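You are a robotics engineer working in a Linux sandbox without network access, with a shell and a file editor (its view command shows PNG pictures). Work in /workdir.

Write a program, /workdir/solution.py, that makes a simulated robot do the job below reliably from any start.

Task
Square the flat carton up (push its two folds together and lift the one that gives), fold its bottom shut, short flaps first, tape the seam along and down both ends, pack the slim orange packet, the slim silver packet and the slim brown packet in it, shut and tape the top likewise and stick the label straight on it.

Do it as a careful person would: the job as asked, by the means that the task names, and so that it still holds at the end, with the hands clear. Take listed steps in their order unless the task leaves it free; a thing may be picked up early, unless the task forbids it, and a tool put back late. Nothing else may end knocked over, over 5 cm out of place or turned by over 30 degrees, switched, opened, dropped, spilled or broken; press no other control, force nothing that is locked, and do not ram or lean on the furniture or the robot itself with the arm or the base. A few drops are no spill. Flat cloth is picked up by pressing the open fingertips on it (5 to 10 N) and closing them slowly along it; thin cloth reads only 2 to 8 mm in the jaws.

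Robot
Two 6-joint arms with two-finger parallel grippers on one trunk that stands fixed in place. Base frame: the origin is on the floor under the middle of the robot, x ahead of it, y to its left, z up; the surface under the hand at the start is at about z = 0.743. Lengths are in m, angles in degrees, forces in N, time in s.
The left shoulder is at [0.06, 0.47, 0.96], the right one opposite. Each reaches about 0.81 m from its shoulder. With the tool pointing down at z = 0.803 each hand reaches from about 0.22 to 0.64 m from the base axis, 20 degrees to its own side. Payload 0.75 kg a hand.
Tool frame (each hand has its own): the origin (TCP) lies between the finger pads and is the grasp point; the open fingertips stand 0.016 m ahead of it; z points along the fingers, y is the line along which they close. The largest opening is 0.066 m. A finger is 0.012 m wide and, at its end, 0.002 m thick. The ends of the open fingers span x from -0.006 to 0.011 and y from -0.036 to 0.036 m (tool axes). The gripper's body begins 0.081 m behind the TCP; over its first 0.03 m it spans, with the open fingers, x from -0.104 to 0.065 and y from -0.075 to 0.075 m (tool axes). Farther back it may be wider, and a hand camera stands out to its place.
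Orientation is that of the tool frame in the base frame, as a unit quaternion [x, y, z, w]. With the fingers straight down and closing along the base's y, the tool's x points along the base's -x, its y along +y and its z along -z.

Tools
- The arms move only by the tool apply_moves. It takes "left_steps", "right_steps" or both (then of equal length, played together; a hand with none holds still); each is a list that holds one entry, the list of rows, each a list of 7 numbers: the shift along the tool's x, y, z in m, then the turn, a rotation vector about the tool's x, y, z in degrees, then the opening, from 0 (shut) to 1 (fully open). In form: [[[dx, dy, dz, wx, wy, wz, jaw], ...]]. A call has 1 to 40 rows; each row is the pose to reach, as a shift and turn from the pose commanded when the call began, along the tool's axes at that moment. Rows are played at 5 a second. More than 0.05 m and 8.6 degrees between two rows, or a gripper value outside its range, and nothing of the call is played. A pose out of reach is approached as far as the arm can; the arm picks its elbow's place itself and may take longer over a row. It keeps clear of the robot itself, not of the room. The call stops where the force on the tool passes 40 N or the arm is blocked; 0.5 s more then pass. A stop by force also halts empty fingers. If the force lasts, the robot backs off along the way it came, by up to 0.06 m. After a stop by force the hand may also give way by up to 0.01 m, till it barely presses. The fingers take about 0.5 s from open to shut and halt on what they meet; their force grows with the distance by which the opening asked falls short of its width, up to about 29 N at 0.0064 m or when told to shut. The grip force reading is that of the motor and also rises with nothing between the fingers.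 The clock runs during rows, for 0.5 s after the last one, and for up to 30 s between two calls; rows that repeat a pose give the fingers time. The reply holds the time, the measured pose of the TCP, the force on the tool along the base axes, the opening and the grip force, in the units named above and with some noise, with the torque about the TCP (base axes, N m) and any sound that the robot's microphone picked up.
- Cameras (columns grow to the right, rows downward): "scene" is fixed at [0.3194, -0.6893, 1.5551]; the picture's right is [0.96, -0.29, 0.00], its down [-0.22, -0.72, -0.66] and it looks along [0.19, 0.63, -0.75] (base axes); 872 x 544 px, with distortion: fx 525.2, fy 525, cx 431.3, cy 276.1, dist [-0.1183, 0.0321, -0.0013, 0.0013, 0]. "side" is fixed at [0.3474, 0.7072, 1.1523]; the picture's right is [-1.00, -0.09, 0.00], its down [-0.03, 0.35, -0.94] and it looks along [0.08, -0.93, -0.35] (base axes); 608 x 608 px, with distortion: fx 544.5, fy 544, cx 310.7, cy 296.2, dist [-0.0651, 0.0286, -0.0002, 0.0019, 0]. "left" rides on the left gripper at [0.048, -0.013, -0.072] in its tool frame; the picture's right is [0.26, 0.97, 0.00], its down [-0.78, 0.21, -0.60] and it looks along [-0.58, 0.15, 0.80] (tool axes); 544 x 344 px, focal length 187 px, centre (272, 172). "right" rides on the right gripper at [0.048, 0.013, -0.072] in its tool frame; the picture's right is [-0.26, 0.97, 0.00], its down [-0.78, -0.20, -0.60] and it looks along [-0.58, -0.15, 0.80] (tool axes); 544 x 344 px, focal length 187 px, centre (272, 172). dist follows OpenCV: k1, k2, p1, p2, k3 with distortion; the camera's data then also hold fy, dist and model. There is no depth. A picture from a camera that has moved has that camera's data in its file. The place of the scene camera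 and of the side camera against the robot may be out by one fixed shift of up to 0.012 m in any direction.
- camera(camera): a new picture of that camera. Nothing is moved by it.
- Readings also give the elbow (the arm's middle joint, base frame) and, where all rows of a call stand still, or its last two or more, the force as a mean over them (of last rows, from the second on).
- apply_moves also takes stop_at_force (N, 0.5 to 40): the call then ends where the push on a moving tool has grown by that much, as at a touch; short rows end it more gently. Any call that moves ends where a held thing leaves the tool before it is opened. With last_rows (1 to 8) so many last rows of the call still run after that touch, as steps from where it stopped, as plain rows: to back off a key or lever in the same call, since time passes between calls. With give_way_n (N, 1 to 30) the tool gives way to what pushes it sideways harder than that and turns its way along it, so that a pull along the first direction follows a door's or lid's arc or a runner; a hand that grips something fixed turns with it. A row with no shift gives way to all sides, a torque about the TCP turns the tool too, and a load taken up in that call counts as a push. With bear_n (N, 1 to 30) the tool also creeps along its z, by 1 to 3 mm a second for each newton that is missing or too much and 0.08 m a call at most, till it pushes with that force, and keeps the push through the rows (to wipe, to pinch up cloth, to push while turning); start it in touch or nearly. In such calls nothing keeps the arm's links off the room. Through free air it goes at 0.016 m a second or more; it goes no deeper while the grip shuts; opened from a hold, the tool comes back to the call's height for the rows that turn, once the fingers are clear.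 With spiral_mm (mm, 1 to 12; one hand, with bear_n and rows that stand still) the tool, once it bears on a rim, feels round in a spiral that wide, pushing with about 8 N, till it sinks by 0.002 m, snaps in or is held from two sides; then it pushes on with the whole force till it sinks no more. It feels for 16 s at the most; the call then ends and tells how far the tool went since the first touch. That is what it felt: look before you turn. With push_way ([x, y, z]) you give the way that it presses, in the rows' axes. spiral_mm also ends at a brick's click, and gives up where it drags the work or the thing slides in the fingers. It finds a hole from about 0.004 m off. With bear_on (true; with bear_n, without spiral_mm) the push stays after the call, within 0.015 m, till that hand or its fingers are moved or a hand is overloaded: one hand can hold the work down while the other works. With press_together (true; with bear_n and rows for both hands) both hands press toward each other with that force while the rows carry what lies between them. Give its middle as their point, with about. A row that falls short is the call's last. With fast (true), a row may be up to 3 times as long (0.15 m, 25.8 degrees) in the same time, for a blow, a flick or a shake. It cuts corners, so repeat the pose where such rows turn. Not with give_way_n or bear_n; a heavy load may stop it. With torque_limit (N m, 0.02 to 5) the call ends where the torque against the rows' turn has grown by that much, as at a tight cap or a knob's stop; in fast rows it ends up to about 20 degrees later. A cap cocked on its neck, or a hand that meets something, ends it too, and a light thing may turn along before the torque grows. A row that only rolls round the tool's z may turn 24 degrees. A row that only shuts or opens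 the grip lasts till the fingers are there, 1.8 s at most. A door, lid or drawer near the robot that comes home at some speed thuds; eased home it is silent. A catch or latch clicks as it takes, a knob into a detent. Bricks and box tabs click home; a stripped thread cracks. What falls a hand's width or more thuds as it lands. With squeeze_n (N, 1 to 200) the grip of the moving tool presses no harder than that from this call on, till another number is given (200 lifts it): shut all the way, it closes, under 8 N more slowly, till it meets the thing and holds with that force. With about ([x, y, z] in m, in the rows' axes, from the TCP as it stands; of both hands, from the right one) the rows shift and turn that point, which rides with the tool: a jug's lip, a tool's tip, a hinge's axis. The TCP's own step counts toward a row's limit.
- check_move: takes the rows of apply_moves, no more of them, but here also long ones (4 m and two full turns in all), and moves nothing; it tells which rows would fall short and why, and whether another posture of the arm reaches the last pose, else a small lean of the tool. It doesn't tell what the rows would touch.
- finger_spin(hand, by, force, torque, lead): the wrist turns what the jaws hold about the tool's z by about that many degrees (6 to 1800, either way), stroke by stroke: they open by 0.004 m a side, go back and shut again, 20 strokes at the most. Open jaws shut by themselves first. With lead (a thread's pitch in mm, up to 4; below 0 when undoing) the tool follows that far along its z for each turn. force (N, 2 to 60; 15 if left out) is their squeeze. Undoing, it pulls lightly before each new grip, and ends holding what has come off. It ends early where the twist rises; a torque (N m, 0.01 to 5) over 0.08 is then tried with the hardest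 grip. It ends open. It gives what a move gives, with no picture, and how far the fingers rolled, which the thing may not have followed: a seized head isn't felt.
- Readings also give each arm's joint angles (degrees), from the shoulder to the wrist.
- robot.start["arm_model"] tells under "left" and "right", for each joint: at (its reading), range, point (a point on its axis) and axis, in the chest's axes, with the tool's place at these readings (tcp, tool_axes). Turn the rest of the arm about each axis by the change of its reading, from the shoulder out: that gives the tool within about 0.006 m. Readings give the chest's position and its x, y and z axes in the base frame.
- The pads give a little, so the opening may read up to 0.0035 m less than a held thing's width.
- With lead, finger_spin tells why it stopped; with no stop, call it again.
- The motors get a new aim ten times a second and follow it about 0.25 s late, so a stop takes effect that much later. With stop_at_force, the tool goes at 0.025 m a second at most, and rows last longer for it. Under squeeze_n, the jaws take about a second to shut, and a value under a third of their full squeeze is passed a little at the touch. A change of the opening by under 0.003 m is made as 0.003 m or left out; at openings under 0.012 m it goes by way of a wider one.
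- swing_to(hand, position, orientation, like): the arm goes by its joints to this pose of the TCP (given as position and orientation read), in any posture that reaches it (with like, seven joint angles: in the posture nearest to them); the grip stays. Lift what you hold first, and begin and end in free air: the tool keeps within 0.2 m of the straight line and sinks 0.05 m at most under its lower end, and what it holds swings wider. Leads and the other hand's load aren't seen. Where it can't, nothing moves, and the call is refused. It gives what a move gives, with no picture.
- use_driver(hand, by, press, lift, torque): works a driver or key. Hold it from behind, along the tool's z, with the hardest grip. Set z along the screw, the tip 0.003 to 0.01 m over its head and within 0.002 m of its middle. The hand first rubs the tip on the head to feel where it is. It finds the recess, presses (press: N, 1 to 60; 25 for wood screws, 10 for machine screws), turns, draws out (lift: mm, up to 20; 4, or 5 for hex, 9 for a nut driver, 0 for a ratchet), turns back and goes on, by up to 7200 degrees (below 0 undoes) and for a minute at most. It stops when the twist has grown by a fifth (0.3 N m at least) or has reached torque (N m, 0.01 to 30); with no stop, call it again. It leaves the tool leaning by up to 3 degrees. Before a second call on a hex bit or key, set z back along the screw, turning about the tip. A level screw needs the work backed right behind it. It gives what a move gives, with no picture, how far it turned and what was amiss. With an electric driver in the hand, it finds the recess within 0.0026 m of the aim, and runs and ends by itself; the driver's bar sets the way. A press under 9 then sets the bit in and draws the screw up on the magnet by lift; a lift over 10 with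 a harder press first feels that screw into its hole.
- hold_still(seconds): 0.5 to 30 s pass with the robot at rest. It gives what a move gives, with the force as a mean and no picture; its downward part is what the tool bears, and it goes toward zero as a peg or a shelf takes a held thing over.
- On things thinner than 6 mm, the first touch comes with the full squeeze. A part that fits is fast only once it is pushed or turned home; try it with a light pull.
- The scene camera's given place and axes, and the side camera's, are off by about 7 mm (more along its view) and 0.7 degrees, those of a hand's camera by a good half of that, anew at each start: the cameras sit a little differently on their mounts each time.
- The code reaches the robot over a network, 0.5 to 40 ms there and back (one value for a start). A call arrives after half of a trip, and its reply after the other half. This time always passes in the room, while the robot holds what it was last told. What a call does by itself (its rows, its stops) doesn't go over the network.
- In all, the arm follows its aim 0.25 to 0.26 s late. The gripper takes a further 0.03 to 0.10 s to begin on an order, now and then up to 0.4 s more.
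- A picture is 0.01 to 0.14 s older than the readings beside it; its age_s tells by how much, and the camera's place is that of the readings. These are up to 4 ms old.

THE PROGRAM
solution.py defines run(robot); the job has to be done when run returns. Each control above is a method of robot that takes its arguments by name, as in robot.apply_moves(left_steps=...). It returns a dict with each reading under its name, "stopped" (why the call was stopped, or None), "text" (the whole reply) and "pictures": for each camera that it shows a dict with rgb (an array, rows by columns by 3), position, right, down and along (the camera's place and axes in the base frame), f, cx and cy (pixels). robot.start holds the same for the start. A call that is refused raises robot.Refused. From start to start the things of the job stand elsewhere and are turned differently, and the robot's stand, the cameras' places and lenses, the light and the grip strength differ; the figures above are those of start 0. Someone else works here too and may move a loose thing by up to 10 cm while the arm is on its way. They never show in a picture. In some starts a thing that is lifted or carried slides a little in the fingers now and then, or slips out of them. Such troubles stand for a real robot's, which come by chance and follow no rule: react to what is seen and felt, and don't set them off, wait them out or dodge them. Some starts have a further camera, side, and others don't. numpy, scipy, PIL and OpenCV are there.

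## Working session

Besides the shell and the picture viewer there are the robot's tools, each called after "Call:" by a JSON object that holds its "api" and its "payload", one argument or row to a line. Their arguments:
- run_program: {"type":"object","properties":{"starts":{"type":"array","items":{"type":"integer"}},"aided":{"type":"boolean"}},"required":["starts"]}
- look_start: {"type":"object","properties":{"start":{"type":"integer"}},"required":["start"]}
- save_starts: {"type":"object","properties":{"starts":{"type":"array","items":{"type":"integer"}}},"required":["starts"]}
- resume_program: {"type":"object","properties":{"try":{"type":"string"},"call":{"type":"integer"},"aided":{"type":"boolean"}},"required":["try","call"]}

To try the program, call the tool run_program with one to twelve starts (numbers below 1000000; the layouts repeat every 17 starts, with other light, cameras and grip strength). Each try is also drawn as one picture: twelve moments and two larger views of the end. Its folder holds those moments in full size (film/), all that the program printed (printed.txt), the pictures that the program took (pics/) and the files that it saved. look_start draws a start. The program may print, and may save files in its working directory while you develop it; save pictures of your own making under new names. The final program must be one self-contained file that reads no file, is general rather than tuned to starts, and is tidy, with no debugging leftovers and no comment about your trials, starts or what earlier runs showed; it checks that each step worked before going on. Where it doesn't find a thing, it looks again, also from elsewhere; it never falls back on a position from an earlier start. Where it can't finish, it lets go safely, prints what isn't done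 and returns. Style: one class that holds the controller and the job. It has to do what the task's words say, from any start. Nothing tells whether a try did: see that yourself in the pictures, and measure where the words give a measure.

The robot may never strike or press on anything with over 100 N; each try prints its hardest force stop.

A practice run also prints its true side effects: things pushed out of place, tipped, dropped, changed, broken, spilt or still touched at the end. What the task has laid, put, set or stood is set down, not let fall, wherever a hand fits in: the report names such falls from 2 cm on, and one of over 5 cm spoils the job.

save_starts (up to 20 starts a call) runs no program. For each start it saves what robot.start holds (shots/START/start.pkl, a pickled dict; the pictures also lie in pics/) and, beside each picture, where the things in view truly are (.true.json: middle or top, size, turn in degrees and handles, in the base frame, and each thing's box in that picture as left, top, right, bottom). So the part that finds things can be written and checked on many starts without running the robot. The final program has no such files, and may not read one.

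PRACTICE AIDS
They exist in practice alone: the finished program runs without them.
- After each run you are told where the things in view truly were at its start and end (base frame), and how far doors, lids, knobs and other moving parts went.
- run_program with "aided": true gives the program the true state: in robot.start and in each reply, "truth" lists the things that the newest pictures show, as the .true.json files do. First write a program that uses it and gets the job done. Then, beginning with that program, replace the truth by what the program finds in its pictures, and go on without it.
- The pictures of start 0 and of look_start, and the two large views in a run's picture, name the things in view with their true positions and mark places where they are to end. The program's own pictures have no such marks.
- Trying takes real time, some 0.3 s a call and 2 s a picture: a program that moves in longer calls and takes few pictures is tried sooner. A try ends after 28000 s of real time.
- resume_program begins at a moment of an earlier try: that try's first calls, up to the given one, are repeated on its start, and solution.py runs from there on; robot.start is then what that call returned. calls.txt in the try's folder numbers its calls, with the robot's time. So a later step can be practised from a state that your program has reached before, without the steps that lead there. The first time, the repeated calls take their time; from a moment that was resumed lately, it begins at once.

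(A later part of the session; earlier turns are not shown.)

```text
truly, parts that move: flat carton front bottom flap turns from 90 (shut) to 0 (open) degrees: 0 at the start, 0 to 90.5 on the way, 90.1 at the end; flat carton left bottom flap turns from 90 (shut) to 0 (open) degrees: 0 at the start, 0 to 158.4 on the way, 89.8 at the end; flat carton back bottom flap turns from 90 (shut) to 0 (open) degrees: 0 at the start, -0.2 to 90.5 on the way, 90.1 at the end; flat carton right bottom flap turns from 90 (shut) to 0 (open) degrees: -0 at the start, -0 to 148 on the way, 89.8 at the end; flat carton left wall turns from 90 (shut) to 0 (open) degrees: 2 at the start, 2 to 135 on the way, 89.7 at the end; flat carton back wall turns from 90 (shut) to 0 (open) degrees: 178 at the start, 45 to 178 on the way, 90.3 at the end; flat carton right wall turns from 90 (shut) to 0 (open) degrees: 2 at the start, 2 to 135 on the way, 89.7 at the end; flat carton left top flap turns from 90 (shut) to 0 (open) degrees: 0 at the start, 0 to 0 on the way, 0 at the end
Couldn't pack the silver packet: stopped in row 5 (left hand): the held thing left the tool; the commanded pose is now the measured one
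Couldn't pack the silver packet: the left hand can't reach there
Couldn't draw back: stopped in row 12 (left hand): the force on the tool passed its limit at 40 N (the readings are from after the stop); the commanded pose is now the measured one
Couldn't pack the silver packet: the work is out of reach
Couldn't pack the silver packet: the work is out of reach
Couldn't pack the silver packet: the work is out of reach
Couldn't pack the silver packet: the work is out of reach
Couldn't pack the silver packet: the work is out of reach
Couldn't pack the silver packet: the work is out of reach
Not done: pack the silver packet; push it aside; pack the brown packet; shut and tape the top; put the tape gun back; stick the label on

start 110: the program ran to its end; ended at 1230 s after 740 calls; force stops 0; side effects: none; picture: runs/108_start110/film.png
truly, at the start (base frame, m): flat carton middle [0.487, -0.069, 0.737], turned -92.0 degrees; slim orange packet middle [0.384, 0.264, 0.746], turned 113.0 degrees; flat carton inside top [0.443, -0.067, 0.823], turned -92.0 degrees; slim silver packet middle [0.478, 0.184, 0.746], turned -93.0 degrees; slim brown packet middle [0.554, 0.149, 0.746], turned -89.0 degrees; label middle [0.691, 0.171, 0.81], turned -122.0 degrees; flat carton left bottom flap middle [0.399, -0.031, 0.744], turned to 0.0 degrees (shut 90.0, open 0.0); flat carton front bottom flap middle [0.394, -0.066, 0.737], turned to 0.0 degrees (shut 90.0, open 0.0); flat carton left wall middle [0.488, -0.033, 0.744], turned to 2.0 degrees (shut 90.0, open 0.0); flat carton back bottom flap middle [0.388, -0.235, 0.746], turned to 0.0 degrees (shut 90.0, open 0.0); flat carton back wall middle [0.482, -0.238, 0.746], turned to 178.0 degrees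 (shut 90.0, open 0.0); flat carton right bottom flap middle [0.391, -0.271, 0.74], turned to -0.0 degrees (shut 90.0, open 0.0); flat carton left top flap middle [0.578, -0.036, 0.744], turned to 0.0 degrees (shut 90.0, open 0.0); flat carton front top flap middle [0.581, -0.071, 0.737], turned to 0.0 degrees (shut 90.0, open 0.0); flat carton right wall middle [0.481, -0.274, 0.74], turned to 2.0 degrees (shut 90.0, open 0.0); flat carton back top flap middle [0.576, -0.241, 0.746], turned to 0.0 degrees (shut 90.0, open 0.0)
truly, at the end (base frame, m): flat carton middle [0.466, -0.007, 0.787], turned -26.0 degrees; slim orange packet middle [0.454, -0.033, 0.754], turned 154.0 degrees; flat carton inside top [0.428, -0.085, 0.743], turned -26.0 degrees; slim silver packet middle [0.403, -0.137, 0.754], turned -26.0 degrees; slim brown packet middle [0.452, -0.096, 0.754], turned -26.0 degrees; label middle [0.389, -0.111, 0.84], turned -115.0 degrees; flat carton back wall middle [0.388, -0.162, 0.787], turned to 89.4 degrees (shut 90.0, open 0.0); flat carton back top flap middle [0.407, -0.123, 0.838], turned to 90.2 degrees (shut 90.0, open 0.0); flat carton left top flap middle [0.356, -0.051, 0.834], turned to 90.1 degrees (shut 90.0, open 0.0); flat carton front top flap middle [0.447, -0.045, 0.838], turned to 90.2 degrees (shut 90.0, open 0.0); flat carton left wall middle [0.317, -0.031, 0.787], turned to 90.6 degrees (shut 90.0, open 0.0); flat carton right top flap middle [0.498, -0.118, 0.834], turned to 90.0 degrees (shut 90.0, open 0.0); red tape gun middle [0.538, -0.459, 0.764], turned -8.0 degrees; flat carton left bottom flap middle [0.356, -0.051, 0.74], turned to 89.7 degrees (shut 90.0, open 0.0); flat carton back bottom flap middle [0.407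, -0.123, 0.737], turned to 90.0 degrees (shut 90.0, open 0.0); flat carton right wall middle [0.537, -0.138, 0.787], turned to 90.6 degrees (shut 90.0, open 0.0)
truly, parts that move: flat carton left bottom flap turns from 90 (shut) to 0 (open) degrees: 0 at the start, 0 to 157.1 on the way, 89.7 at the end; flat carton front bottom flap turns from 90 (shut) to 0 (open) degrees: 0 at the start, -0.5 to 90.5 on the way, 90 at the end; flat carton left wall turns from 90 (shut) to 0 (open) degrees: 2 at the start, 2 to 135 on the way, 90.6 at the end; flat carton back bottom flap turns from 90 (shut) to 0 (open) degrees: 0 at the start, -0.9 to 90.5 on the way, 90 at the end; flat carton back wall turns from 90 (shut) to 0 (open) degrees: 178 at the start, 45 to 178 on the way, 89.4 at the end; flat carton right bottom flap turns from 90 (shut) to 0 (open) degrees: -0 at the start, -0 to 143.9 on the way, 89.7 at the end; flat carton left top flap turns from 90 (shut) to 0 (open) degrees: 0 at the start, 0 to 148.6 on the way, 90.1 at the end; flat carton front top flap turns from 90 (shut) to 0 (open) degrees: 0 at the start, -1 to 90.3 on the way, 90.2 at the end
The parcel is finished.

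start 111: the program ran to its end; ended at 1269 s after 758 calls; force stops 0; side effects: none; picture: runs/108_start111/film.png
truly, at the start (base frame, m): flat carton middle [0.421, -0.06, 0.746], turned -77.0 degrees; slim orange packet middle [0.27, 0.178, 0.756], turned -89.0 degrees; flat carton inside top [0.377, -0.07, 0.833], turned -77.0 degrees; slim silver packet middle [0.358, 0.155, 0.756], turned -100.0 degrees; slim brown packet middle [0.443, 0.211, 0.756], turned -85.0 degrees; label middle [0.55, 0.215, 0.82], turned -83.0 degrees; label feeder middle [0.576, 0.218, 0.782], turned -83.0 degrees; flat carton left bottom flap middle [0.325, -0.046, 0.753], turned to 0.0 degrees (shut 90.0, open 0.0); flat carton front bottom flap middle [0.329, -0.081, 0.746], turned to 0.0 degrees (shut 90.0, open 0.0); flat carton left wall middle [0.413, -0.026, 0.753], turned to 2.0 degrees (shut 90.0, open 0.0); flat carton left top flap middle [0.501, -0.006, 0.753], turned to 0.0 degrees (shut 90.0, open 0.0); flat carton back bottom flap middle [0.367, -0.246, 0.756], turned to 0.0 degrees (shut 90.0, open 0.0); flat carton front top flap middle [0.512, -0.039, 0.746], turned to 0.0 degrees (shut 90.0, open 0.0); flat carton back wall middle [0.459, -0.226, 0.756], turned to 178.0 degrees (shut 90.0, open 0.0); flat carton right bottom flap middle [0.379, -0.28, 0.749], turned to -0.0 degrees (shut 90.0, open 0.0); flat carton right wall middle [0.466, -0.26, 0.749], turned to 2.0 degrees (shut 90.0, open 0.0)
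truly, at the end (base frame, m): flat carton middle [0.464, 0.003, 0.797], turned -25.0 degrees; slim orange packet middle [0.46, -0.026, 0.763], turned 156.0 degrees; flat carton inside top [0.428, -0.076, 0.752], turned -25.0 degrees; slim brown packet middle [0.437, -0.079, 0.763], turned -24.0 degrees; label middle [0.394, -0.104, 0.85], turned -114.0 degrees; flat carton back wall middle [0.395, -0.156, 0.797], turned to 91.1 degrees (shut 90.0, open 0.0); flat carton back top flap middle [0.413, -0.117, 0.847], turned to 90.2 degrees (shut 90.0, open 0.0); flat carton left top flap middle [0.358, -0.043, 0.844], turned to 89.9 degrees (shut 90.0, open 0.0); flat carton front top flap middle [0.446, -0.036, 0.847], turned to 90.2 degrees (shut 90.0, open 0.0); red tape gun middle [0.474, -0.46, 0.773], turned 23.0 degrees; flat carton left wall middle [0.319, -0.026, 0.797], turned to 88.9 degrees (shut 90.0, open 0.0); flat carton right top flap middle [0.501, -0.11, 0.844], turned to 89.9 degrees (shut 90.0, open 0.0); label feeder middle [0.576, 0.218, 0.782], turned -83.0 degrees; flat carton back bottom flap middle [0.413, -0.117, 0.746], turned to 90.0 degrees (shut 90.0, open 0.0); flat carton right wall middle [0.54, -0.127, 0.797], turned to 88.9 degrees (shut 90.0, open 0.0); flat carton left bottom flap middle [0.358, -0.043, 0.75], turned to 89.7 degrees (shut 90.0, open 0.0)
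truly, parts that move: flat carton left bottom flap turns from 90 (shut) to 0 (open) degrees: 0 at the start, 0 to 148.9 on the way, 89.7 at the end; flat carton front bottom flap turns from 90 (shut) to 0 (open) degrees: 0 at the start, 0 to 90.3 on the way, 90 at the end; flat carton left wall turns from 90 (shut) to 0 (open) degrees: 2 at the start, 2 to 135 on the way, 88.9 at the end; flat carton left top flap turns from 90 (shut) to 0 (open) degrees: 0 at the start, 0 to 142.7 on the way, 89.9 at the end; flat carton back bottom flap turns from 90 (shut) to 0 (open) degrees: 0 at the start, -1.3 to 90.3 on the way, 90 at the end; flat carton front top flap turns from 90 (shut) to 0 (open) degrees: 0 at the start, -0.6 to 90.3 on the way, 90.2 at the end; flat carton back wall turns from 90 (shut) to 0 (open) degrees: 178 at the start, 45 to 178 on the way, 91.1 at the end; flat carton right bottom flap turns from 90 (shut) to 0 (open) degrees: -0 at the start, -0 to 148.7 on the way, 89.7 at the end
The parcel is finished.

start 112: the program ran to its end; ended at 1232 s after 746 calls; force stops 0; side effects: none; picture: runs/108_start112/film.png
truly, at the start (base frame, m): flat carton middle [0.363, -0.004, 0.735], turned -82.0 degrees; slim orange packet middle [0.249, 0.307, 0.744], turned 91.0 degrees; flat carton inside top [0.319, -0.01, 0.821], turned -82.0 degrees; slim silver packet middle [0.355, 0.239, 0.744], turned -92.0 degrees; slim brown packet middle [0.442, 0.243, 0.744], turned -85.0 degrees; label middle [0.538, 0.274, 0.808], turned -69.0 degrees; flat carton left bottom flap middle [0.269, 0.018, 0.742], turned to 0.0 degrees (shut 90.0, open 0.0); flat carton front bottom flap middle [0.27, -0.017, 0.735], turned to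 0.0 degrees (shut 90.0, open 0.0); flat carton left wall middle [0.358, 0.031, 0.742], turned to 2.0 degrees (shut 90.0, open 0.0); flat carton left top flap middle [0.447, 0.043, 0.742], turned to 0.0 degrees (shut 90.0, open 0.0); flat carton front top flap middle [0.456, 0.009, 0.735], turned to 0.0 degrees (shut 90.0, open 0.0); flat carton back bottom flap middle [0.294, -0.186, 0.745], turned to 0.0 degrees (shut 90.0, open 0.0); flat carton back wall middle [0.387, -0.172, 0.745], turned to 178.0 degrees (shut 90.0, open 0.0); flat carton right bottom flap middle [0.303, -0.22, 0.738], turned to -0.0 degrees (shut 90.0, open 0.0); flat carton right wall middle [0.392, -0.207, 0.738], turned to 2.0 degrees (shut 90.0, open 0.0); flat carton back top flap middle [0.48, -0.159, 0.745], turned to 0.0 degrees (shut 90.0, open 0.0)
truly, at the end (base frame, m): flat carton middle [0.434, 0.0, 0.785], turned -22.0 degrees; slim orange packet middle [0.457, -0.041, 0.751], turned -21.0 degrees; flat carton inside top [0.401, -0.081, 0.741], turned -22.0 degrees; slim silver packet middle [0.385, -0.136, 0.752], turned -22.0 degrees; slim brown packet middle [0.431, -0.091, 0.751], turned 159.0 degrees; label middle [0.365, -0.104, 0.839], turned -110.0 degrees; flat carton back top flap middle [0.384, -0.121, 0.836], turned to 90.2 degrees (shut 90.0, open 0.0); flat carton back wall middle [0.368, -0.161, 0.785], turned to 89.9 degrees (shut 90.0, open 0.0); red tape gun middle [0.446, -0.408, 0.762], turned 3.0 degrees; flat carton front top flap middle [0.418, -0.04, 0.836], turned to 90.2 degrees (shut 90.0, open 0.0); flat carton left top flap middle [0.328, -0.051, 0.832], turned to 90.2 degrees (shut 90.0, open 0.0); flat carton right top flap middle [0.474,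 -0.11, 0.832], turned to 90.0 degrees (shut 90.0, open 0.0); flat carton left wall middle [0.288, -0.035, 0.785], turned to 90.1 degrees (shut 90.0, open 0.0); label feeder middle [0.563, 0.283, 0.77], turned -69.0 degrees; flat carton back bottom flap middle [0.384, -0.121, 0.735], turned to 90.0 degrees (shut 90.0, open 0.0); flat carton right wall middle [0.514, -0.126, 0.785], turned to 90.1 degrees (shut 90.0, open 0.0)
truly, parts that move: flat carton left bottom flap turns from 90 (shut) to 0 (open) degrees: 0 at the start, 0 to 156.2 on the way, 89.7 at the end; flat carton front bottom flap turns from 90 (shut) to 0 (open) degrees: 0 at the start, -0.6 to 90.5 on the way, 90 at the end; flat carton left wall turns from 90 (shut) to 0 (open) degrees: 2 at the start, 2 to 135 on the way, 90.1 at the end; flat carton left top flap turns from 90 (shut) to 0 (open) degrees: 0 at the start, 0 to 148.7 on the way, 90.2 at the end; flat carton front top flap turns from 90 (shut) to 0 (open) degrees: 0 at the start, -0.2 to 90.3 on the way, 90.2 at the end; flat carton back bottom flap turns from 90 (shut) to 0 (open) degrees: 0 at the start, -1 to 90.6 on the way, 90 at the end; flat carton back wall turns from 90 (shut) to 0 (open) degrees: 178 at the start, 45 to 178 on the way, 89.9 at the end; flat carton right bottom flap turns from 90 (shut) to 0 (open) degrees: -0 at the start, -0 to 149.4 on the way, 89.9 at the end
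The parcel is finished.

start 113: the program ran to its end; ended at 1616 s after 972 calls; force stops 0; side effects: none; picture: runs/108_start113/film.png
truly, at the start (base frame, m): flat carton middle [0.399, -0.061, 0.744], turned -88.0 degrees; slim orange packet middle [0.342, 0.23, 0.753], turned 66.0 degrees; flat carton inside top [0.354, -0.063, 0.83], turned -88.0 degrees; slim silver packet middle [0.445, 0.169, 0.753], turned -99.0 degrees; slim brown packet middle [0.531, 0.174, 0.753], turned -94.0 degrees; label middle [0.645, 0.224, 0.817], turned -106.0 degrees; flat carton left bottom flap middle [0.308, -0.03, 0.75], turned to 0.0 degrees (shut 90.0, open 0.0); flat carton front bottom flap middle [0.305, -0.065, 0.744], turned to 0.0 degrees (shut 90.0, open 0.0); flat carton left wall middle [0.398, -0.026, 0.75], turned to 2.0 degrees (shut 90.0, open 0.0); flat carton left top flap middle [0.487, -0.023, 0.75], turned to 0.0 degrees (shut 90.0, open 0.0); flat carton back bottom flap middle [0.312, -0.235, 0.753], turned to 0.0 degrees (shut 90.0, open 0.0); flat carton front top flap middle [0.493, -0.058, 0.744], turned to 0.0 degrees (shut 90.0, open 0.0); flat carton back wall middle [0.405, -0.231, 0.753], turned to 178.0 degrees (shut 90.0, open 0.0); flat carton right bottom flap middle [0.317, -0.27, 0.747], turned to -0.0 degrees (shut 90.0, open 0.0); flat carton right wall middle [0.407, -0.266, 0.747], turned to 2.0 degrees (shut 90.0, open 0.0); flat carton back top flap middle [0.499, -0.227, 0.753], turned to 0.0 degrees (shut 90.0, open 0.0)
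truly, at the end (base frame, m): flat carton middle [0.443, -0.009, 0.794], turned -27.0 degrees; slim orange packet middle [0.437, -0.038, 0.76], turned 153.0 degrees; flat carton inside top [0.403, -0.086, 0.75], turned -27.0 degrees; slim silver packet middle [0.385, -0.141, 0.76], turned -27.0 degrees; slim brown packet middle [0.412, -0.09, 0.76], turned -27.0 degrees; label middle [0.362, -0.111, 0.847], turned -116.0 degrees; flat carton back top flap middle [0.387, -0.127, 0.845], turned to 90.2 degrees (shut 90.0, open 0.0); flat carton back wall middle [0.367, -0.165, 0.794], turned to 91.3 degrees (shut 90.0, open 0.0); flat carton left top flap middle [0.335, -0.05, 0.841], turned to 90.3 degrees (shut 90.0, open 0.0); flat carton front top flap middle [0.423, -0.047, 0.845], turned to 90.2 degrees (shut 90.0, open 0.0); red tape gun middle [0.485, -0.443, 0.771], turned 22.0 degrees; flat carton right top flap middle [0.475, -0.124, 0.841], turned to 90.0 degrees (shut 90.0, open 0.0); flat carton left wall middle [0.297, -0.031, 0.794], turned to 88.7 degrees (shut 90.0, open 0.0); flat carton right wall middle [0.513, -0.143, 0.794], turned to 88.7 degrees (shut 90.0, open 0.0); flat carton back bottom flap middle [0.387, -0.127, 0.744], turned to 90.0 degrees (shut 90.0, open 0.0); flat carton left bottom flap middle [0.335, -0.05, 0.747], turned to 89.7 degrees (shut 90.0, open 0.0)
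truly, parts that move: flat carton left bottom flap turns from 90 (shut) to 0 (open) degrees: 0 at the start, 0 to 153.3 on the way, 89.7 at the end; flat carton front bottom flap turns from 90 (shut) to 0 (open) degrees: 0 at the start, -0.7 to 90.4 on the way, 90 at the end; flat carton left wall turns from 90 (shut) to 0 (open) degrees: 2 at the start, 2 to 135 on the way, 88.7 at the end; flat carton left top flap turns from 90 (shut) to 0 (open) degrees: 0 at the start, 0 to 148.9 on the way, 90.3 at the end; flat carton back bottom flap turns from 90 (shut) to 0 (open) degrees: 0 at the start, -1.2 to 90.4 on the way, 90 at the end; flat carton front top flap turns from 90 (shut) to 0 (open) degrees: 0 at the start, 0 to 90.3 on the way, 90.2 at the end; flat carton back wall turns from 90 (shut) to 0 (open) degrees: 178 at the start, 45 to 178 on the way, 91.3 at the end; flat carton right bottom flap turns from 90 (shut) to 0 (open) degrees: -0 at the start, -0 to 149.8 on the way, 89.8 at the end
Couldn't shut and tape the bottom: stopped in row 10 (right hand): the held thing left the tool; the commanded pose is now the measured one
Couldn't pack the orange packet: stopped in row 5 (left hand): the force on the tool changed by as much as was asked; the commanded pose now lies on the row's line, as far along as the tool got
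Couldn't shut and tape the top: stopped in row 9 (right hand): the held thing left the tool; the commanded pose is now the measured one
The parcel is finished.

start 114: the program ran to its end; ended at 1233 s after 749 calls; force stops 0; side effects: none; picture: runs/108_start114/film.png
truly, at the start (base frame, m): flat carton middle [0.34, 0.001, 0.736], turned -61.0 degrees; slim orange packet middle [0.266, 0.249, 0.746], turned -81.0 degrees; flat carton inside top [0.301, -0.021, 0.823], turned -61.0 degrees; slim silver packet middle [0.345, 0.26, 0.746], turned -82.0 degrees; slim brown packet middle [0.44, 0.254, 0.746], turned -91.0 degrees; label middle [0.539, 0.266, 0.81], turned -93.0 degrees; flat carton left wall middle [0.323, 0.032, 0.743], turned to 2.0 degrees (shut 90.0, open 0.0); flat carton left bottom flap middle [0.244, -0.012, 0.743], turned to 0.0 degrees (shut 90.0, open 0.0); flat carton front bottom flap middle [0.258, -0.045, 0.736], turned to 0.0 degrees (shut 90.0, open 0.0); flat carton left top flap middle [0.401, 0.076, 0.743], turned to 0.0 degrees (shut 90.0, open 0.0); flat carton front top flap middle [0.422, 0.047, 0.736], turned to 0.0 degrees (shut 90.0, open 0.0); flat carton back wall middle [0.423, -0.147, 0.746], turned to 178.0 degrees (shut 90.0, open 0.0); flat carton back bottom flap middle [0.341, -0.193, 0.746], turned to 0.0 degrees (shut 90.0, open 0.0); flat carton back top flap middle [0.505, -0.101, 0.746], turned to 0.0 degrees (shut 90.0, open 0.0); flat carton right wall middle [0.44, -0.178, 0.739], turned to 2.0 degrees (shut 90.0, open 0.0); flat carton right bottom flap middle [0.361, -0.222, 0.739], turned to -0.0 degrees (shut 90.0, open 0.0)
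truly, at the end (base frame, m): flat carton middle [0.44, -0.001, 0.787], turned -24.0 degrees; flat carton inside top [0.405, -0.08, 0.742], turned -24.0 degrees; slim silver packet middle [0.374, -0.129, 0.753], turned -23.0 degrees; slim brown packet middle [0.435, -0.093, 0.753], turned 158.0 degrees; label middle [0.368, -0.104, 0.839], turned -112.0 degrees; flat carton back top flap middle [0.386, -0.12, 0.837], turned to 90.2 degrees (shut 90.0, open 0.0); flat carton back wall middle [0.369, -0.16, 0.787], turned to 89.6 degrees (shut 90.0, open 0.0); flat carton front top flap middle [0.422, -0.04, 0.837], turned to 90.2 degrees (shut 90.0, open 0.0); flat carton left top flap middle [0.332, -0.049, 0.834], turned to 89.9 degrees (shut 90.0, open 0.0); flat carton left wall middle [0.293, -0.032, 0.787], turned to 90.4 degrees (shut 90.0, open 0.0); flat carton right top flap middle [0.477, -0.111, 0.834], turned to 89.9 degrees (shut 90.0, open 0.0); label feeder middle [0.565, 0.265, 0.772], turned -93.0 degrees; flat carton right wall middle [0.516, -0.129, 0.787], turned to 90.4 degrees (shut 90.0, open 0.0); flat carton back bottom flap middle [0.386, -0.12, 0.736], turned to 90.0 degrees (shut 90.0, open 0.0); flat carton left bottom flap middle [0.332, -0.049, 0.74], turned to 89.7 degrees (shut 90.0, open 0.0); red tape gun middle [0.57, -0.422, 0.763], turned 12.0 degrees
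truly, parts that move: flat carton left wall turns from 90 (shut) to 0 (open) degrees: 2 at the start, 2 to 135 on the way, 90.4 at the end; flat carton left bottom flap turns from 90 (shut) to 0 (open) degrees: 0 at the start, 0 to 152.9 on the way, 89.7 at the end; flat carton front bottom flap turns from 90 (shut) to 0 (open) degrees: 0 at the start, -1.1 to 90.4 on the way, 90 at the end; flat carton left top flap turns from 90 (shut) to 0 (open) degrees: 0 at the start, 0 to 142.7 on the way, 89.9 at the end; flat carton front top flap turns from 90 (shut) to 0 (open) degrees: 0 at the start, -0.9 to 90.3 on the way, 90.2 at the end; flat carton back wall turns from 90 (shut) to 0 (open) degrees: 178 at the start, 45 to 178 on the way, 89.6 at the end; flat carton back bottom flap turns from 90 (shut) to 0 (open) degrees: 0 at the start, -1.3 to 90.4 on the way, 90 at the end; flat carton back top flap turns from 90 (shut) to 0 (open) degrees: 0 at the start, -0.6 to 90.3 on the way, 90.2 at the end
The parcel is finished.

start 115: the program ran to its end; ended at 1214 s after 741 calls; force stops 0; side effects: none; picture: runs/108_start115/film.png
truly, at the start (base frame, m): flat carton middle [0.467, -0.079, 0.732], turned -74.0 degrees; slim orange packet middle [0.31, 0.198, 0.742], turned -93.0 degrees; flat carton inside top [0.424, -0.091, 0.819], turned -74.0 degrees; slim silver packet middle [0.403, 0.145, 0.742], turned -92.0 degrees; slim brown packet middle [0.494, 0.213, 0.742], turned -88.0 degrees; label middle [0.63, 0.18, 0.806], turned -56.0 degrees; flat carton left bottom flap middle [0.371, -0.069, 0.739], turned to 0.0 degrees (shut 90.0, open 0.0); flat carton front bottom flap middle [0.377, -0.104, 0.732], turned to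 0.0 degrees (shut 90.0, open 0.0); flat carton left wall middle [0.458, -0.045, 0.739], turned to 2.0 degrees (shut 90.0, open 0.0); flat carton back bottom flap middle [0.422, -0.268, 0.742], turned to 0.0 degrees (shut 90.0, open 0.0); flat carton left top flap middle [0.544, -0.021, 0.739], turned to 0.0 degrees (shut 90.0, open 0.0); flat carton front top flap middle [0.557, -0.054, 0.732], turned to 0.0 degrees (shut 90.0, open 0.0); flat carton right bottom flap middle [0.435, -0.301, 0.735], turned to -0.0 degrees (shut 90.0, open 0.0); flat carton back wall middle [0.512, -0.243, 0.742], turned to 178.0 degrees (shut 90.0, open 0.0); flat carton right wall middle [0.522, -0.277, 0.735], turned to 2.0 degrees (shut 90.0, open 0.0)
truly, at the end (base frame, m): flat carton middle [0.451, -0.005, 0.783], turned -25.0 degrees; slim orange packet middle [0.44, -0.033, 0.749], turned -25.0 degrees; flat carton inside top [0.414, -0.084, 0.738], turned -25.0 degrees; slim silver packet middle [0.395, -0.139, 0.749], turned -25.0 degrees; slim brown packet middle [0.419, -0.09, 0.749], turned -25.0 degrees; label middle [0.378, -0.11, 0.836], turned -115.0 degrees; flat carton back wall middle [0.379, -0.163, 0.783], turned to 90.8 degrees (shut 90.0, open 0.0); flat carton back top flap middle [0.397, -0.124, 0.834], turned to 90.2 degrees (shut 90.0, open 0.0); flat carton left top flap middle [0.344, -0.05, 0.829], turned to 90.6 degrees (shut 90.0, open 0.0); flat carton front top flap middle [0.432, -0.044, 0.834], turned to 90.2 degrees (shut 90.0, open 0.0); flat carton left wall middle [0.304, -0.033, 0.783], turned to 89.2 degrees (shut 90.0, open 0.0); flat carton right top flap middle [0.486, -0.118, 0.83], turned to 90.0 degrees (shut 90.0, open 0.0); red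 tape gun middle [0.528, -0.472, 0.76], turned 16.0 degrees; flat carton back bottom flap middle [0.397, -0.124, 0.732], turned to 90.0 degrees (shut 90.0, open 0.0); flat carton left bottom flap middle [0.344, -0.05, 0.736], turned to 89.7 degrees (shut 90.0, open 0.0); flat carton right wall middle [0.525, -0.136, 0.783], turned to 89.2 degrees (shut 90.0, open 0.0)
truly, parts that move: flat carton left bottom flap turns from 90 (shut) to 0 (open) degrees: 0 at the start, 0 to 156.9 on the way, 89.7 at the end; flat carton front bottom flap turns from 90 (shut) to 0 (open) degrees: 0 at the start, 0 to 90.5 on the way, 90 at the end; flat carton left wall turns from 90 (shut) to 0 (open) degrees: 2 at the start, 2 to 135 on the way, 89.2 at the end; flat carton back bottom flap turns from 90 (shut) to 0 (open) degrees: 0 at the start, -1 to 90.4 on the way, 90 at the end; flat carton left top flap turns from 90 (shut) to 0 (open) degrees: 0 at the start, 0 to 149.4 on the way, 90.6 at the end; flat carton front top flap turns from 90 (shut) to 0 (open) degrees: 0 at the start, -0.4 to 90.3 on the way, 90.2 at the end; flat carton right bottom flap turns from 90 (shut) to 0 (open) degrees: -0 at the start, -0.1 to 147.8 on the way, 89.7 at the end; flat carton back wall turns from 90 (shut) to 0 (open) degrees: 178 at the start, 45 to 178 on the way, 90.8 at the end
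The parcel is finished.

start 116: the program ran to its end; ended at 223 s after 170 calls; force stops 0; side effects: none; picture: runs/108_start116/film.png
truly, at the start (base frame, m): flat carton middle [0.472, 0.228, 0.741], turned -53.0 degrees; slim orange packet middle [0.23, 0.318, 0.751], turned -48.0 degrees; flat carton inside top [0.437, 0.201, 0.828], turned -53.0 degrees; slim silver packet middle [0.311, 0.372, 0.751], turned 126.0 degrees; slim brown packet middle [0.369, 0.422, 0.751], turned -49.0 degrees; label middle [0.439, 0.469, 0.815], turned -48.0 degrees; label feeder middle [0.458, 0.487, 0.777], turned -48.0 degrees; flat carton front bottom flap middle [0.397, 0.171, 0.741], turned to 0.0 degrees (shut 90.0, open 0.0); flat carton left bottom flap middle [0.379, 0.202, 0.748], turned to 0.0 degrees (shut 90.0, open 0.0); flat carton back bottom flap middle [0.5, 0.036, 0.751], turned to 0.0 degrees (shut 90.0, open 0.0); flat carton right bottom flap middle [0.524, 0.01, 0.744], turned to -0.0 degrees (shut 90.0, open 0.0); flat carton left wall middle [0.451, 0.256, 0.748], turned to 2.0 degrees (shut 90.0, open 0.0); flat carton left top flap middle [0.523, 0.31, 0.748], turned to 0.0 degrees (shut 90.0, open 0.0); flat carton back wall middle [0.575, 0.093, 0.751], turned to 178.0 degrees (shut 90.0, open 0.0); flat carton front top flap middle [0.547, 0.285, 0.741], turned to 0.0 degrees (shut 90.0, open 0.0); flat carton right wall middle [0.596, 0.064, 0.744], turned to 2.0 degrees (shut 90.0, open 0.0)
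truly, at the end (base frame, m): slim orange packet middle [0.23, 0.318, 0.751], turned -48.0 degrees; flat carton inside top [0.437, 0.201, 0.828], turned -53.0 degrees; slim silver packet middle [0.311, 0.372, 0.751], turned 126.0 degrees; slim brown packet middle [0.369, 0.422, 0.751], turned -49.0 degrees; label middle [0.439, 0.469, 0.815], turned -48.0 degrees; flat carton left bottom flap middle [0.379, 0.202, 0.748], turned to 0.0 degrees (shut 90.0, open 0.0); flat carton left wall middle [0.451, 0.256, 0.748], turned to 2.0 degrees (shut 90.0, open 0.0); flat carton front bottom flap middle [0.397, 0.171, 0.741], turned to 0.0 degrees (shut 90.0, open 0.0); flat carton left top flap middle [0.523, 0.31, 0.748], turned to 0.0 degrees (shut 90.0, open 0.0); flat carton front top flap middle [0.547, 0.285, 0.741], turned to 0.0 degrees (shut 90.0, open 0.0); label feeder middle [0.458, 0.487, 0.777], turned -48.0 degrees; flat carton back bottom flap middle [0.5, 0.036, 0.751], turned to 0.0 degrees (shut 90.0, open 0.0); flat carton back wall middle [0.575, 0.093, 0.751], turned to 178.0 degrees (shut 90.0, open 0.0); flat carton right bottom flap middle [0.524, 0.01, 0.744], turned to -0.0 degrees (shut 90.0, open 0.0); flat carton back top flap middle [0.649, 0.149, 0.751], turned to 0.0 degrees (shut 90.0, open 0.0); flat carton right wall middle [0.596, 0.064, 0.744], turned to 2.0 degrees (shut 90.0, open 0.0)
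truly, parts that move: flat carton front bottom flap turns from 90 (shut) to 0 (open) degrees: 0 at the start, 0 to 0 on the way, 0 at the end; flat carton left bottom flap turns from 90 (shut) to 0 (open) degrees: 0 at the start, 0 to 0 on the way, 0 at the end; flat carton back bottom flap turns from 90 (shut) to 0 (open) degrees: 0 at the start, 0 to 0 on the way, 0 at the end; flat carton right bottom flap turns from 90 (shut) to 0 (open) degrees: -0 at the start, -0 to -0 on the way, -0 at the end; flat carton left wall turns from 90 (shut) to 0 (open) degrees: 2 at the start, 2 to 2 on the way, 2 at the end; flat carton left top flap turns from 90 (shut) to 0 (open) degrees: 0 at the start, 0 to 0 on the way, 0 at the end; flat carton back wall turns from 90 (shut) to 0 (open) degrees: 178 at the start, 178 to 178 on the way, 178 at the end; flat carton front top flap turns from 90 (shut) to 0 (open) degrees: 0 at the start, 0 to 0 on the way, 0 at the end
Couldn't open the carton: no part of the table is known to be within reach of both arms
Couldn't open the carton: no part of the table is known to be within reach of both arms
Couldn't open the carton: no part of the table is known to be within reach of both arms
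Couldn't open the carton: no part of the table is known to be within reach of both arms
Couldn't open the carton: no part of the table is known to be within reach of both arms
Couldn't open the carton: no part of the table is known to be within reach of both arms
Couldn't open the carton: no part of the table is known to be within reach of both arms
Couldn't open the carton: no part of the table is known to be within reach of both arms
Not done: open the carton; square it up; stand it up; shut and tape the bottom; put the tape gun back; turn the box over; pack the orange packet; push it aside; pack the silver packet; push it aside; pack the brown packet; shut and tape the top; put the tape gun back; stick the label on

start 117: the program ran to its end; ended at 1243 s after 748 calls; force stops 0; side effects: none; picture: runs/108_start117/film.png
truly, at the start (base frame, m): flat carton middle [0.436, -0.034, 0.749], turned -89.0 degrees; slim orange packet middle [0.339, 0.336, 0.758], turned 85.0 degrees; flat carton inside top [0.392, -0.034, 0.835], turned -89.0 degrees; slim silver packet middle [0.407, 0.246, 0.758], turned -99.0 degrees; slim brown packet middle [0.504, 0.266, 0.758], turned -106.0 degrees; label middle [0.631, 0.202, 0.822], turned -108.0 degrees; flat carton left bottom flap middle [0.346, 0.0, 0.756], turned to 0.0 degrees (shut 90.0, open 0.0); flat carton front bottom flap middle [0.343, -0.035, 0.749], turned to 0.0 degrees (shut 90.0, open 0.0); flat carton left wall middle [0.436, 0.001, 0.756], turned to 2.0 degrees (shut 90.0, open 0.0); flat carton left top flap middle [0.526, 0.002, 0.756], turned to 0.0 degrees (shut 90.0, open 0.0); flat carton front top flap middle [0.53, -0.033, 0.749], turned to 0.0 degrees (shut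 90.0, open 0.0); flat carton back bottom flap middle [0.345, -0.205, 0.759], turned to 0.0 degrees (shut 90.0, open 0.0); flat carton back wall middle [0.438, -0.204, 0.759], turned to 178.0 degrees (shut 90.0, open 0.0); flat carton right bottom flap middle [0.349, -0.24, 0.752], turned to -0.0 degrees (shut 90.0, open 0.0); flat carton right wall middle [0.439, -0.239, 0.752], turned to 2.0 degrees (shut 90.0, open 0.0); flat carton back top flap middle [0.532, -0.203, 0.759], turned to 0.0 degrees (shut 90.0, open 0.0)
truly, at the end (base frame, m): flat carton middle [0.465, 0.0, 0.799], turned -26.0 degrees; slim orange packet middle [0.457, -0.029, 0.766], turned 155.0 degrees; slim silver packet middle [0.406, -0.132, 0.766], turned 154.0 degrees; slim brown packet middle [0.43, -0.078, 0.766], turned -25.0 degrees; label middle [0.391, -0.103, 0.852], turned -115.0 degrees; red tape gun middle [0.452, -0.434, 0.776], turned 25.0 degrees; flat carton back wall middle [0.389, -0.156, 0.799], turned to 89.7 degrees (shut 90.0, open 0.0); flat carton back top flap middle [0.407, -0.117, 0.85], turned to 90.2 degrees (shut 90.0, open 0.0); flat carton left top flap middle [0.356, -0.044, 0.846], turned to 90.0 degrees (shut 90.0, open 0.0); flat carton front top flap middle [0.446, -0.039, 0.85], turned to 90.2 degrees (shut 90.0, open 0.0); flat carton left wall middle [0.317, -0.025, 0.799], turned to 90.3 degrees (shut 90.0, open 0.0); flat carton right top flap middle [0.498, -0.112, 0.846], turned to 90.0 degrees (shut 90.0, open 0.0); flat carton back bottom flap middle [0.407, -0.117, 0.749], turned to 90.0 degrees (shut 90.0, open 0.0); flat carton left bottom flap middle [0.356, -0.044, 0.752], turned to 89.7 degrees (shut 90.0, open 0.0); flat carton right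 wall middle [0.537, -0.131, 0.799], turned to 90.3 degrees (shut 90.0, open 0.0); flat carton front bottom flap middle [0.446, -0.039, 0.749], turned to 90.0 degrees (shut 90.0, open 0.0)
truly, parts that move: flat carton left bottom flap turns from 90 (shut) to 0 (open) degrees: 0 at the start, 0 to 156.4 on the way, 89.7 at the end; flat carton front bottom flap turns from 90 (shut) to 0 (open) degrees: 0 at the start, 0 to 90.5 on the way, 90 at the end; flat carton left wall turns from 90 (shut) to 0 (open) degrees: 2 at the start, 2 to 135 on the way, 90.3 at the end; flat carton left top flap turns from 90 (shut) to 0 (open) degrees: 0 at the start, -0.1 to 148.4 on the way, 90 at the end; flat carton front top flap turns from 90 (shut) to 0 (open) degrees: 0 at the start, -1.1 to 90.3 on the way, 90.2 at the end; flat carton back bottom flap turns from 90 (shut) to 0 (open) degrees: 0 at the start, -1.7 to 90.5 on the way, 90 at the end; flat carton back wall turns from 90 (shut) to 0 (open) degrees: 178 at the start, 45 to 178 on the way, 89.7 at the end; flat carton right bottom flap turns from 90 (shut) to 0 (open) degrees: -0 at the start, -0 to 147.1 on the way, 89.7 at the end
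The parcel is finished.

start 118: the program ran to its end; ended at 1221 s after 737 calls; force stops 0; side effects: none; picture: runs/108_start118/film.png
truly, at the start (base frame, m): flat carton middle [0.492, -0.123, 0.734], turned -95.0 degrees; slim orange packet middle [0.395, 0.132, 0.744], turned -93.0 degrees; flat carton inside top [0.448, -0.119, 0.821], turned -95.0 degrees; slim silver packet middle [0.48, 0.124, 0.744], turned -95.0 degrees; slim brown packet middle [0.563, 0.218, 0.744], turned 84.0 degrees; label middle [0.655, 0.123, 0.807], turned -95.0 degrees; flat carton left bottom flap middle [0.406, -0.08, 0.741], turned to 0.0 degrees (shut 90.0, open 0.0); flat carton front bottom flap middle [0.399, -0.115, 0.734], turned to 0.0 degrees (shut 90.0, open 0.0); flat carton left wall middle [0.496, -0.088, 0.741], turned to 2.0 degrees (shut 90.0, open 0.0); flat carton back bottom flap middle [0.384, -0.284, 0.744], turned to 0.0 degrees (shut 90.0, open 0.0); label feeder middle [0.681, 0.121, 0.77], turned -95.0 degrees; flat carton right bottom flap middle [0.385, -0.319, 0.737], turned to -0.0 degrees (shut 90.0, open 0.0); flat carton back wall middle [0.477, -0.292, 0.744], turned to 178.0 degrees (shut 90.0, open 0.0); flat carton left top flap middle [0.585, -0.096, 0.741], turned to 0.0 degrees (shut 90.0, open 0.0); flat carton front top flap middle [0.586, -0.131, 0.734], turned to 0.0 degrees (shut 90.0, open 0.0); flat carton right wall middle [0.474, -0.327, 0.737], turned to 2.0 degrees (shut 90.0, open 0.0)
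truly, at the end (base frame, m): flat carton middle [0.467, -0.004, 0.784], turned -24.0 degrees; slim brown packet middle [0.432, -0.082, 0.751], turned 156.0 degrees; label middle [0.393, -0.107, 0.837], turned -114.0 degrees; flat carton back wall middle [0.392, -0.16, 0.784], turned to 89.0 degrees (shut 90.0, open 0.0); flat carton back top flap middle [0.41, -0.121, 0.835], turned to 90.2 degrees (shut 90.0, open 0.0); flat carton left top flap middle [0.358, -0.05, 0.831], turned to 89.9 degrees (shut 90.0, open 0.0); flat carton front top flap middle [0.449, -0.043, 0.835], turned to 90.2 degrees (shut 90.0, open 0.0); flat carton left wall middle [0.319, -0.032, 0.784], turned to 91.0 degrees (shut 90.0, open 0.0); flat carton right top flap middle [0.502, -0.114, 0.831], turned to 89.9 degrees (shut 90.0, open 0.0); red tape gun middle [0.468, -0.55, 0.761], turned 6.0 degrees; flat carton back bottom flap middle [0.41, -0.121, 0.734], turned to 90.0 degrees (shut 90.0, open 0.0); flat carton right wall middle [0.541, -0.132, 0.784], turned to 91.0 degrees (shut 90.0, open 0.0); label feeder middle [0.681, 0.121, 0.77], turned -95.0 degrees
truly, parts that move: flat carton left bottom flap turns from 90 (shut) to 0 (open) degrees: 0 at the start, 0 to 156.9 on the way, 90 at the end; flat carton front bottom flap turns from 90 (shut) to 0 (open) degrees: 0 at the start, 0 to 90.4 on the way, 90.3 at the end; flat carton left wall turns from 90 (shut) to 0 (open) degrees: 2 at the start, 2 to 135 on the way, 91 at the end; flat carton back bottom flap turns from 90 (shut) to 0 (open) degrees: 0 at the start, -1 to 90.5 on the way, 90 at the end; flat carton right bottom flap turns from 90 (shut) to 0 (open) degrees: -0 at the start, -0 to 142.5 on the way,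 89.9 at the end; flat carton back wall turns from 90 (shut) to 0 (open) degrees: 178 at the start, 45 to 178 on the way, 89 at the end; flat carton left top flap turns from 90 (shut) to 0 (open) degrees: 0 at the start, 0 to 142.7 on the way, 89.9 at the end; flat carton front top flap turns from 90 (shut) to 0 (open) degrees: 0 at the start, 0 to 90.3 on the way, 90.2 at the end
The parcel is finished.
```

View /workdir/runs/108_start109/film.png

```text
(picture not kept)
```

```bash
cd /workdir; ls runs/108_start109; cat runs/108_start109/calls.txt | sed -n '470,600p' | cut -c1-150 | awk '{printf "%s | ", $0} END{print ""}' | cut -c1-6000; cat dev/sp.py; cat dev/ures.py
```

```text
calls.txt
film
film.png
pics
printed.txt
solution.py
470 779.3 s apply_moves | 471 780.8 s apply_moves | 472 782.5 s apply_moves | 473 786.3 s apply_moves | 474 789.1 s apply_moves | 475 789.1 s camera | 476 789.2 s camera | 477 789.2 s camera | 478 791.5 s apply_moves | 479 792.5 s apply_moves | 480 793.4 s apply_moves | 481 795.4 s apply_moves | 482 796.1 s swing_to | 483 796.9 s swing_to | 484 801.3 s apply_moves | 485 804.7 s apply_moves | 486 805.5 s apply_moves | 487 806.4 s apply_moves | 488 808.6 s apply_moves | 489 809.3 s apply_moves | 490 810.1 s swing_to | 491 810.8 s swing_to | 492 811.9 s apply_moves | 493 814.8 s apply_moves | 494 815.6 s apply_moves | 495 816.7 s apply_moves | 496 817.9 s apply_moves | 497 819.2 s apply_moves | 498 820.2 s apply_moves | 499 822.3 s apply_moves | 500 822.4 s camera | 501 822.4 s camera | 502 822.5 s camera | 503 828.0 s apply_moves | 504 829.0 s hold_still | 505 829.1 s camera | 506 830.0 s apply_moves | 507 833.8 s apply_moves | 508 833.9 s camera | 509 833.9 s camera | 510 834.0 s camera | 511 839.7 s apply_moves | 512 839.7 s camera |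 513 839.8 s camera | 514 839.8 s camera | 515 842.9 s apply_moves | 516 844.1 s apply_moves | 517 848.4 s apply_moves | 518 850.6 s apply_moves | 519 852.0 s apply_moves | 520 852.7 s apply_moves | 521 856.7 s apply_moves | 522 856.7 s camera | 523 856.8 s camera | 524 856.8 s camera | 525 863.0 s apply_moves | 526 864.0 s hold_still | 527 864.0 s camera | 528 865.4 s apply_moves | 529 866.5 s hold_still | 530 866.5 s camera | 531 867.9 s apply_moves | 532 868.9 s hold_still | 533 868.9 s camera | 534 869.0 s camera | 535 878.1 s apply_moves | 536 879.0 s apply_moves | 537 879.8 s apply_moves | 538 885.9 s apply_moves | 539 886.7 s swing_to | 540 887.4 s swing_to | 541 888.2 s apply_moves | 542 890.3 s apply_moves | 543 890.4 s camera | 544 890.4 s camera | 545 890.5 s camera | 546 896.3 s apply_moves | 547 897.4 s hold_still | 548 897.4 s camera | 549 898.3 s apply_moves | 550 902.5 s apply_moves | 551 902.5 s camera | 552 902.6 s camera | 553 902.6 s camera | 554 906.5 s apply_moves | 555 907.5 s hold_still | 556 907.5 s camera | 557 908.9 s apply_moves | 558 910.0 s hold_still | 559 910.0 s camera | 560 911.4 s apply_moves | 561 912.4 s hold_still | 562 912.4 s camera | 563 912.5 s camera | 564 921.8 s apply_moves | 565 921.8 s camera | 566 921.9 s camera | 567 921.9 s camera | 568 924.8 s apply_moves | 569 926.1 s apply_moves | 570 930.9 s apply_moves | 571 932.0 s apply_moves | 572 933.4 s apply_moves | 573 934.1 s apply_moves | 574 938.1 s apply_moves | 575 938.1 s camera | 576 938.2 s camera | 577 938.2 s camera | 578 942.0 s apply_moves | 579 943.0 s hold_still | 580 943.1 s camera | 581 944.5 s apply_moves | 582 945.5 s hold_still | 583 945.5 s camera | 584 946.9 s apply_moves | 585 947.9 s hold_still | 586 948.0 s camera | 587 948.0 s camera | 588 957.0 s apply_moves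 | 589 957.1 s camera | 590 957.1 s camera | 591 957.2 s camera | 592 960.0 s apply_moves | 593 961.6 s apply_moves | 594 966.4 s apply_moves | 595 968.5 s apply_moves | 596 969.8 s apply_moves | 597 970.6 s apply_moves | 598 974.5 s apply_moves | 599 974.6 s camera | 600 974.6 s camera | 
"""sp.py cols scale run pic pic ... -> v/m.png"""
import sys,cv2; from montage import montage
r=sys.argv[3].replace('_','_start'); ims=[]
for a in sys.argv[4:]:
    im=cv2.imread(f'/workdir/runs/{r}/pics/{a}.png'); im=cv2.resize(im,(544,344),interpolation=cv2.INTER_AREA); cv2.putText(im,a,(5,20),0,.6,(0,255,255),2); ims.append(im)
montage(ims,'/workdir/v/m.png',int(sys.argv[1]),float(sys.argv[2]))
from devrun import *
CASES=(('087_start59',230,'088_start59',5,5),('087_start56',241,'088_start56',5,5))
def run(robot):
    for run,n,cal,first,last in CASES:
        l=[l for l in open(f'/workdir/runs/{run}/calls.txt') if l.split()[0]==str(n)][0]
        if abs(float(l.split()[1])-robot.start['time_s'])<.16: break
    else: raise Exception('no case')
    ck=int([l for l in open(f'/workdir/runs/{cal}/out.txt') if l.startswith('CK')][-1].split()[1])
    s=Dev(robot,(cal,ck)); s.way_back={}; s.take_over(); s.recover(); s.tries=1; s.view_box(); s.go(first,last)
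```

```bash
cd /workdir; ls runs/108_start109/pics | grep png | awk -F_ '$1>=425 && $1<=570' | tr '\n' ' '; echo; sed -n '425,470p' runs/108_start109/calls.txt | awk '{printf "%s %s %s| ", $1,$2,$4} END{print ""}'
```

```text
425_right.png 437_left.png 438_right.png 439_scene.png 442_right.png 445_left.png 446_right.png 447_scene.png 450_left.png 453_left.png 456_left.png 457_scene.png 460_left.png 473_left.png 474_right.png 475_scene.png 478_right.png 481_left.png 482_right.png 483_scene.png 486_left.png 489_left.png 492_left.png 493_scene.png 496_left.png 505_left.png 506_right.png 507_scene.png 530_left.png 531_right.png 532_scene.png 535_right.png 538_left.png 539_right.png 540_scene.png 542_left.png 543_right.png 544_scene.png 552_left.png 553_right.png 554_scene.png 557_left.png 560_left.png 563_left.png 564_scene.png 
425 723.9 hold_still| 426 724.0 camera| 427 724.0 camera| 428 728.1 apply_moves| 429 729.9 apply_moves| 430 729.9 camera| 431 731.5 apply_moves| 432 733.1 apply_moves| 433 734.8 apply_moves| 434 736.6 apply_moves| 435 737.3 apply_moves| 436 738.2 apply_moves| 437 739.8 apply_moves| 438 741.8 apply_moves| 439 742.5 swing_to| 440 743.3 swing_to| 441 744.0 apply_moves| 442 746.2 apply_moves| 443 746.2 camera| 444 746.3 camera| 445 746.3 camera| 446 752.2 apply_moves| 447 753.2 hold_still| 448 753.3 camera| 449 754.2 apply_moves| 450 758.3 apply_moves| 451 758.4 camera| 452 758.4 camera| 453 758.5 camera| 454 761.9 apply_moves| 455 763.0 hold_still| 456 763.0 camera| 457 764.6 apply_moves| 458 765.6 hold_still| 459 765.7 camera| 460 767.0 apply_moves| 461 768.1 hold_still| 462 768.1 camera| 463 768.1 camera| 464 771.5 apply_moves| 465 773.2 apply_moves| 466 773.3 camera| 467 774.9 apply_moves| 468 775.6 apply_moves| 469 777.7 apply_moves| 470 779.3 apply_moves|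 
```

```bash
cd /workdir; ls runs/108_start109/pics | grep png | awk -F_ '$1>=405 && $1<=426' | tr '\n' ' '; dev/py sp.py 3 1 108_109 424_left 439_scene 450_left 453_left 456_left 460_left 473_left 474_right 475_scene
```

```text
409_left.png 410_right.png 411_scene.png 420_left.png 421_right.png 422_scene.png 425_right.png [ WARN:0@0.018] global loadsave.cpp:275 findDecoder imread_('/workdir/runs/108_start109/pics/424_left.png'): can't open/read file: check file path/integrity
Traceback (most recent call last):
  File "/workdir/dev/sp.py", line 5, in <module>
    im=cv2.imread(f'/workdir/runs/{r}/pics/{a}.png'); im=cv2.resize(im,(544,344),interpolation=cv2.INTER_AREA); cv2.putText(im,a,(5,20),0,.6,(0,255,255),2); ims.append(im)
                                                         ~~~~~~~~~~^^^^^^^^^^^^^^^^^^^^^^^^^^^^^^^^^^^^^^^^^^^
cv2.error: OpenCV(4.12.0) /io/opencv/modules/imgproc/src/resize.cpp:4208: error: (-215:Assertion failed) !ssize.empty() in function 'resize'
```

View /workdir/v/m.png

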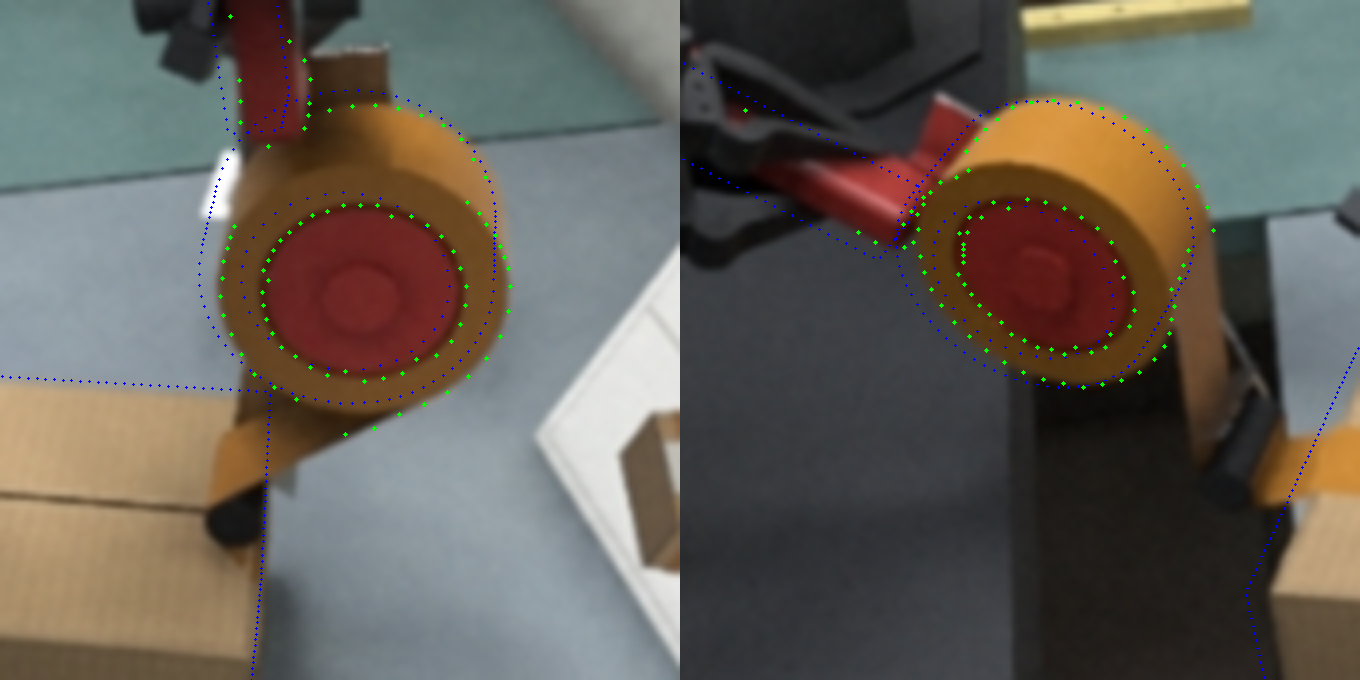

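```bash
cd /workdir; dev/py sp.py 3 1 108_109 460_left 475_scene 486_left 489_left 492_left 496_left 505_left 507_scene 557_left
```

```text
(no output)
```

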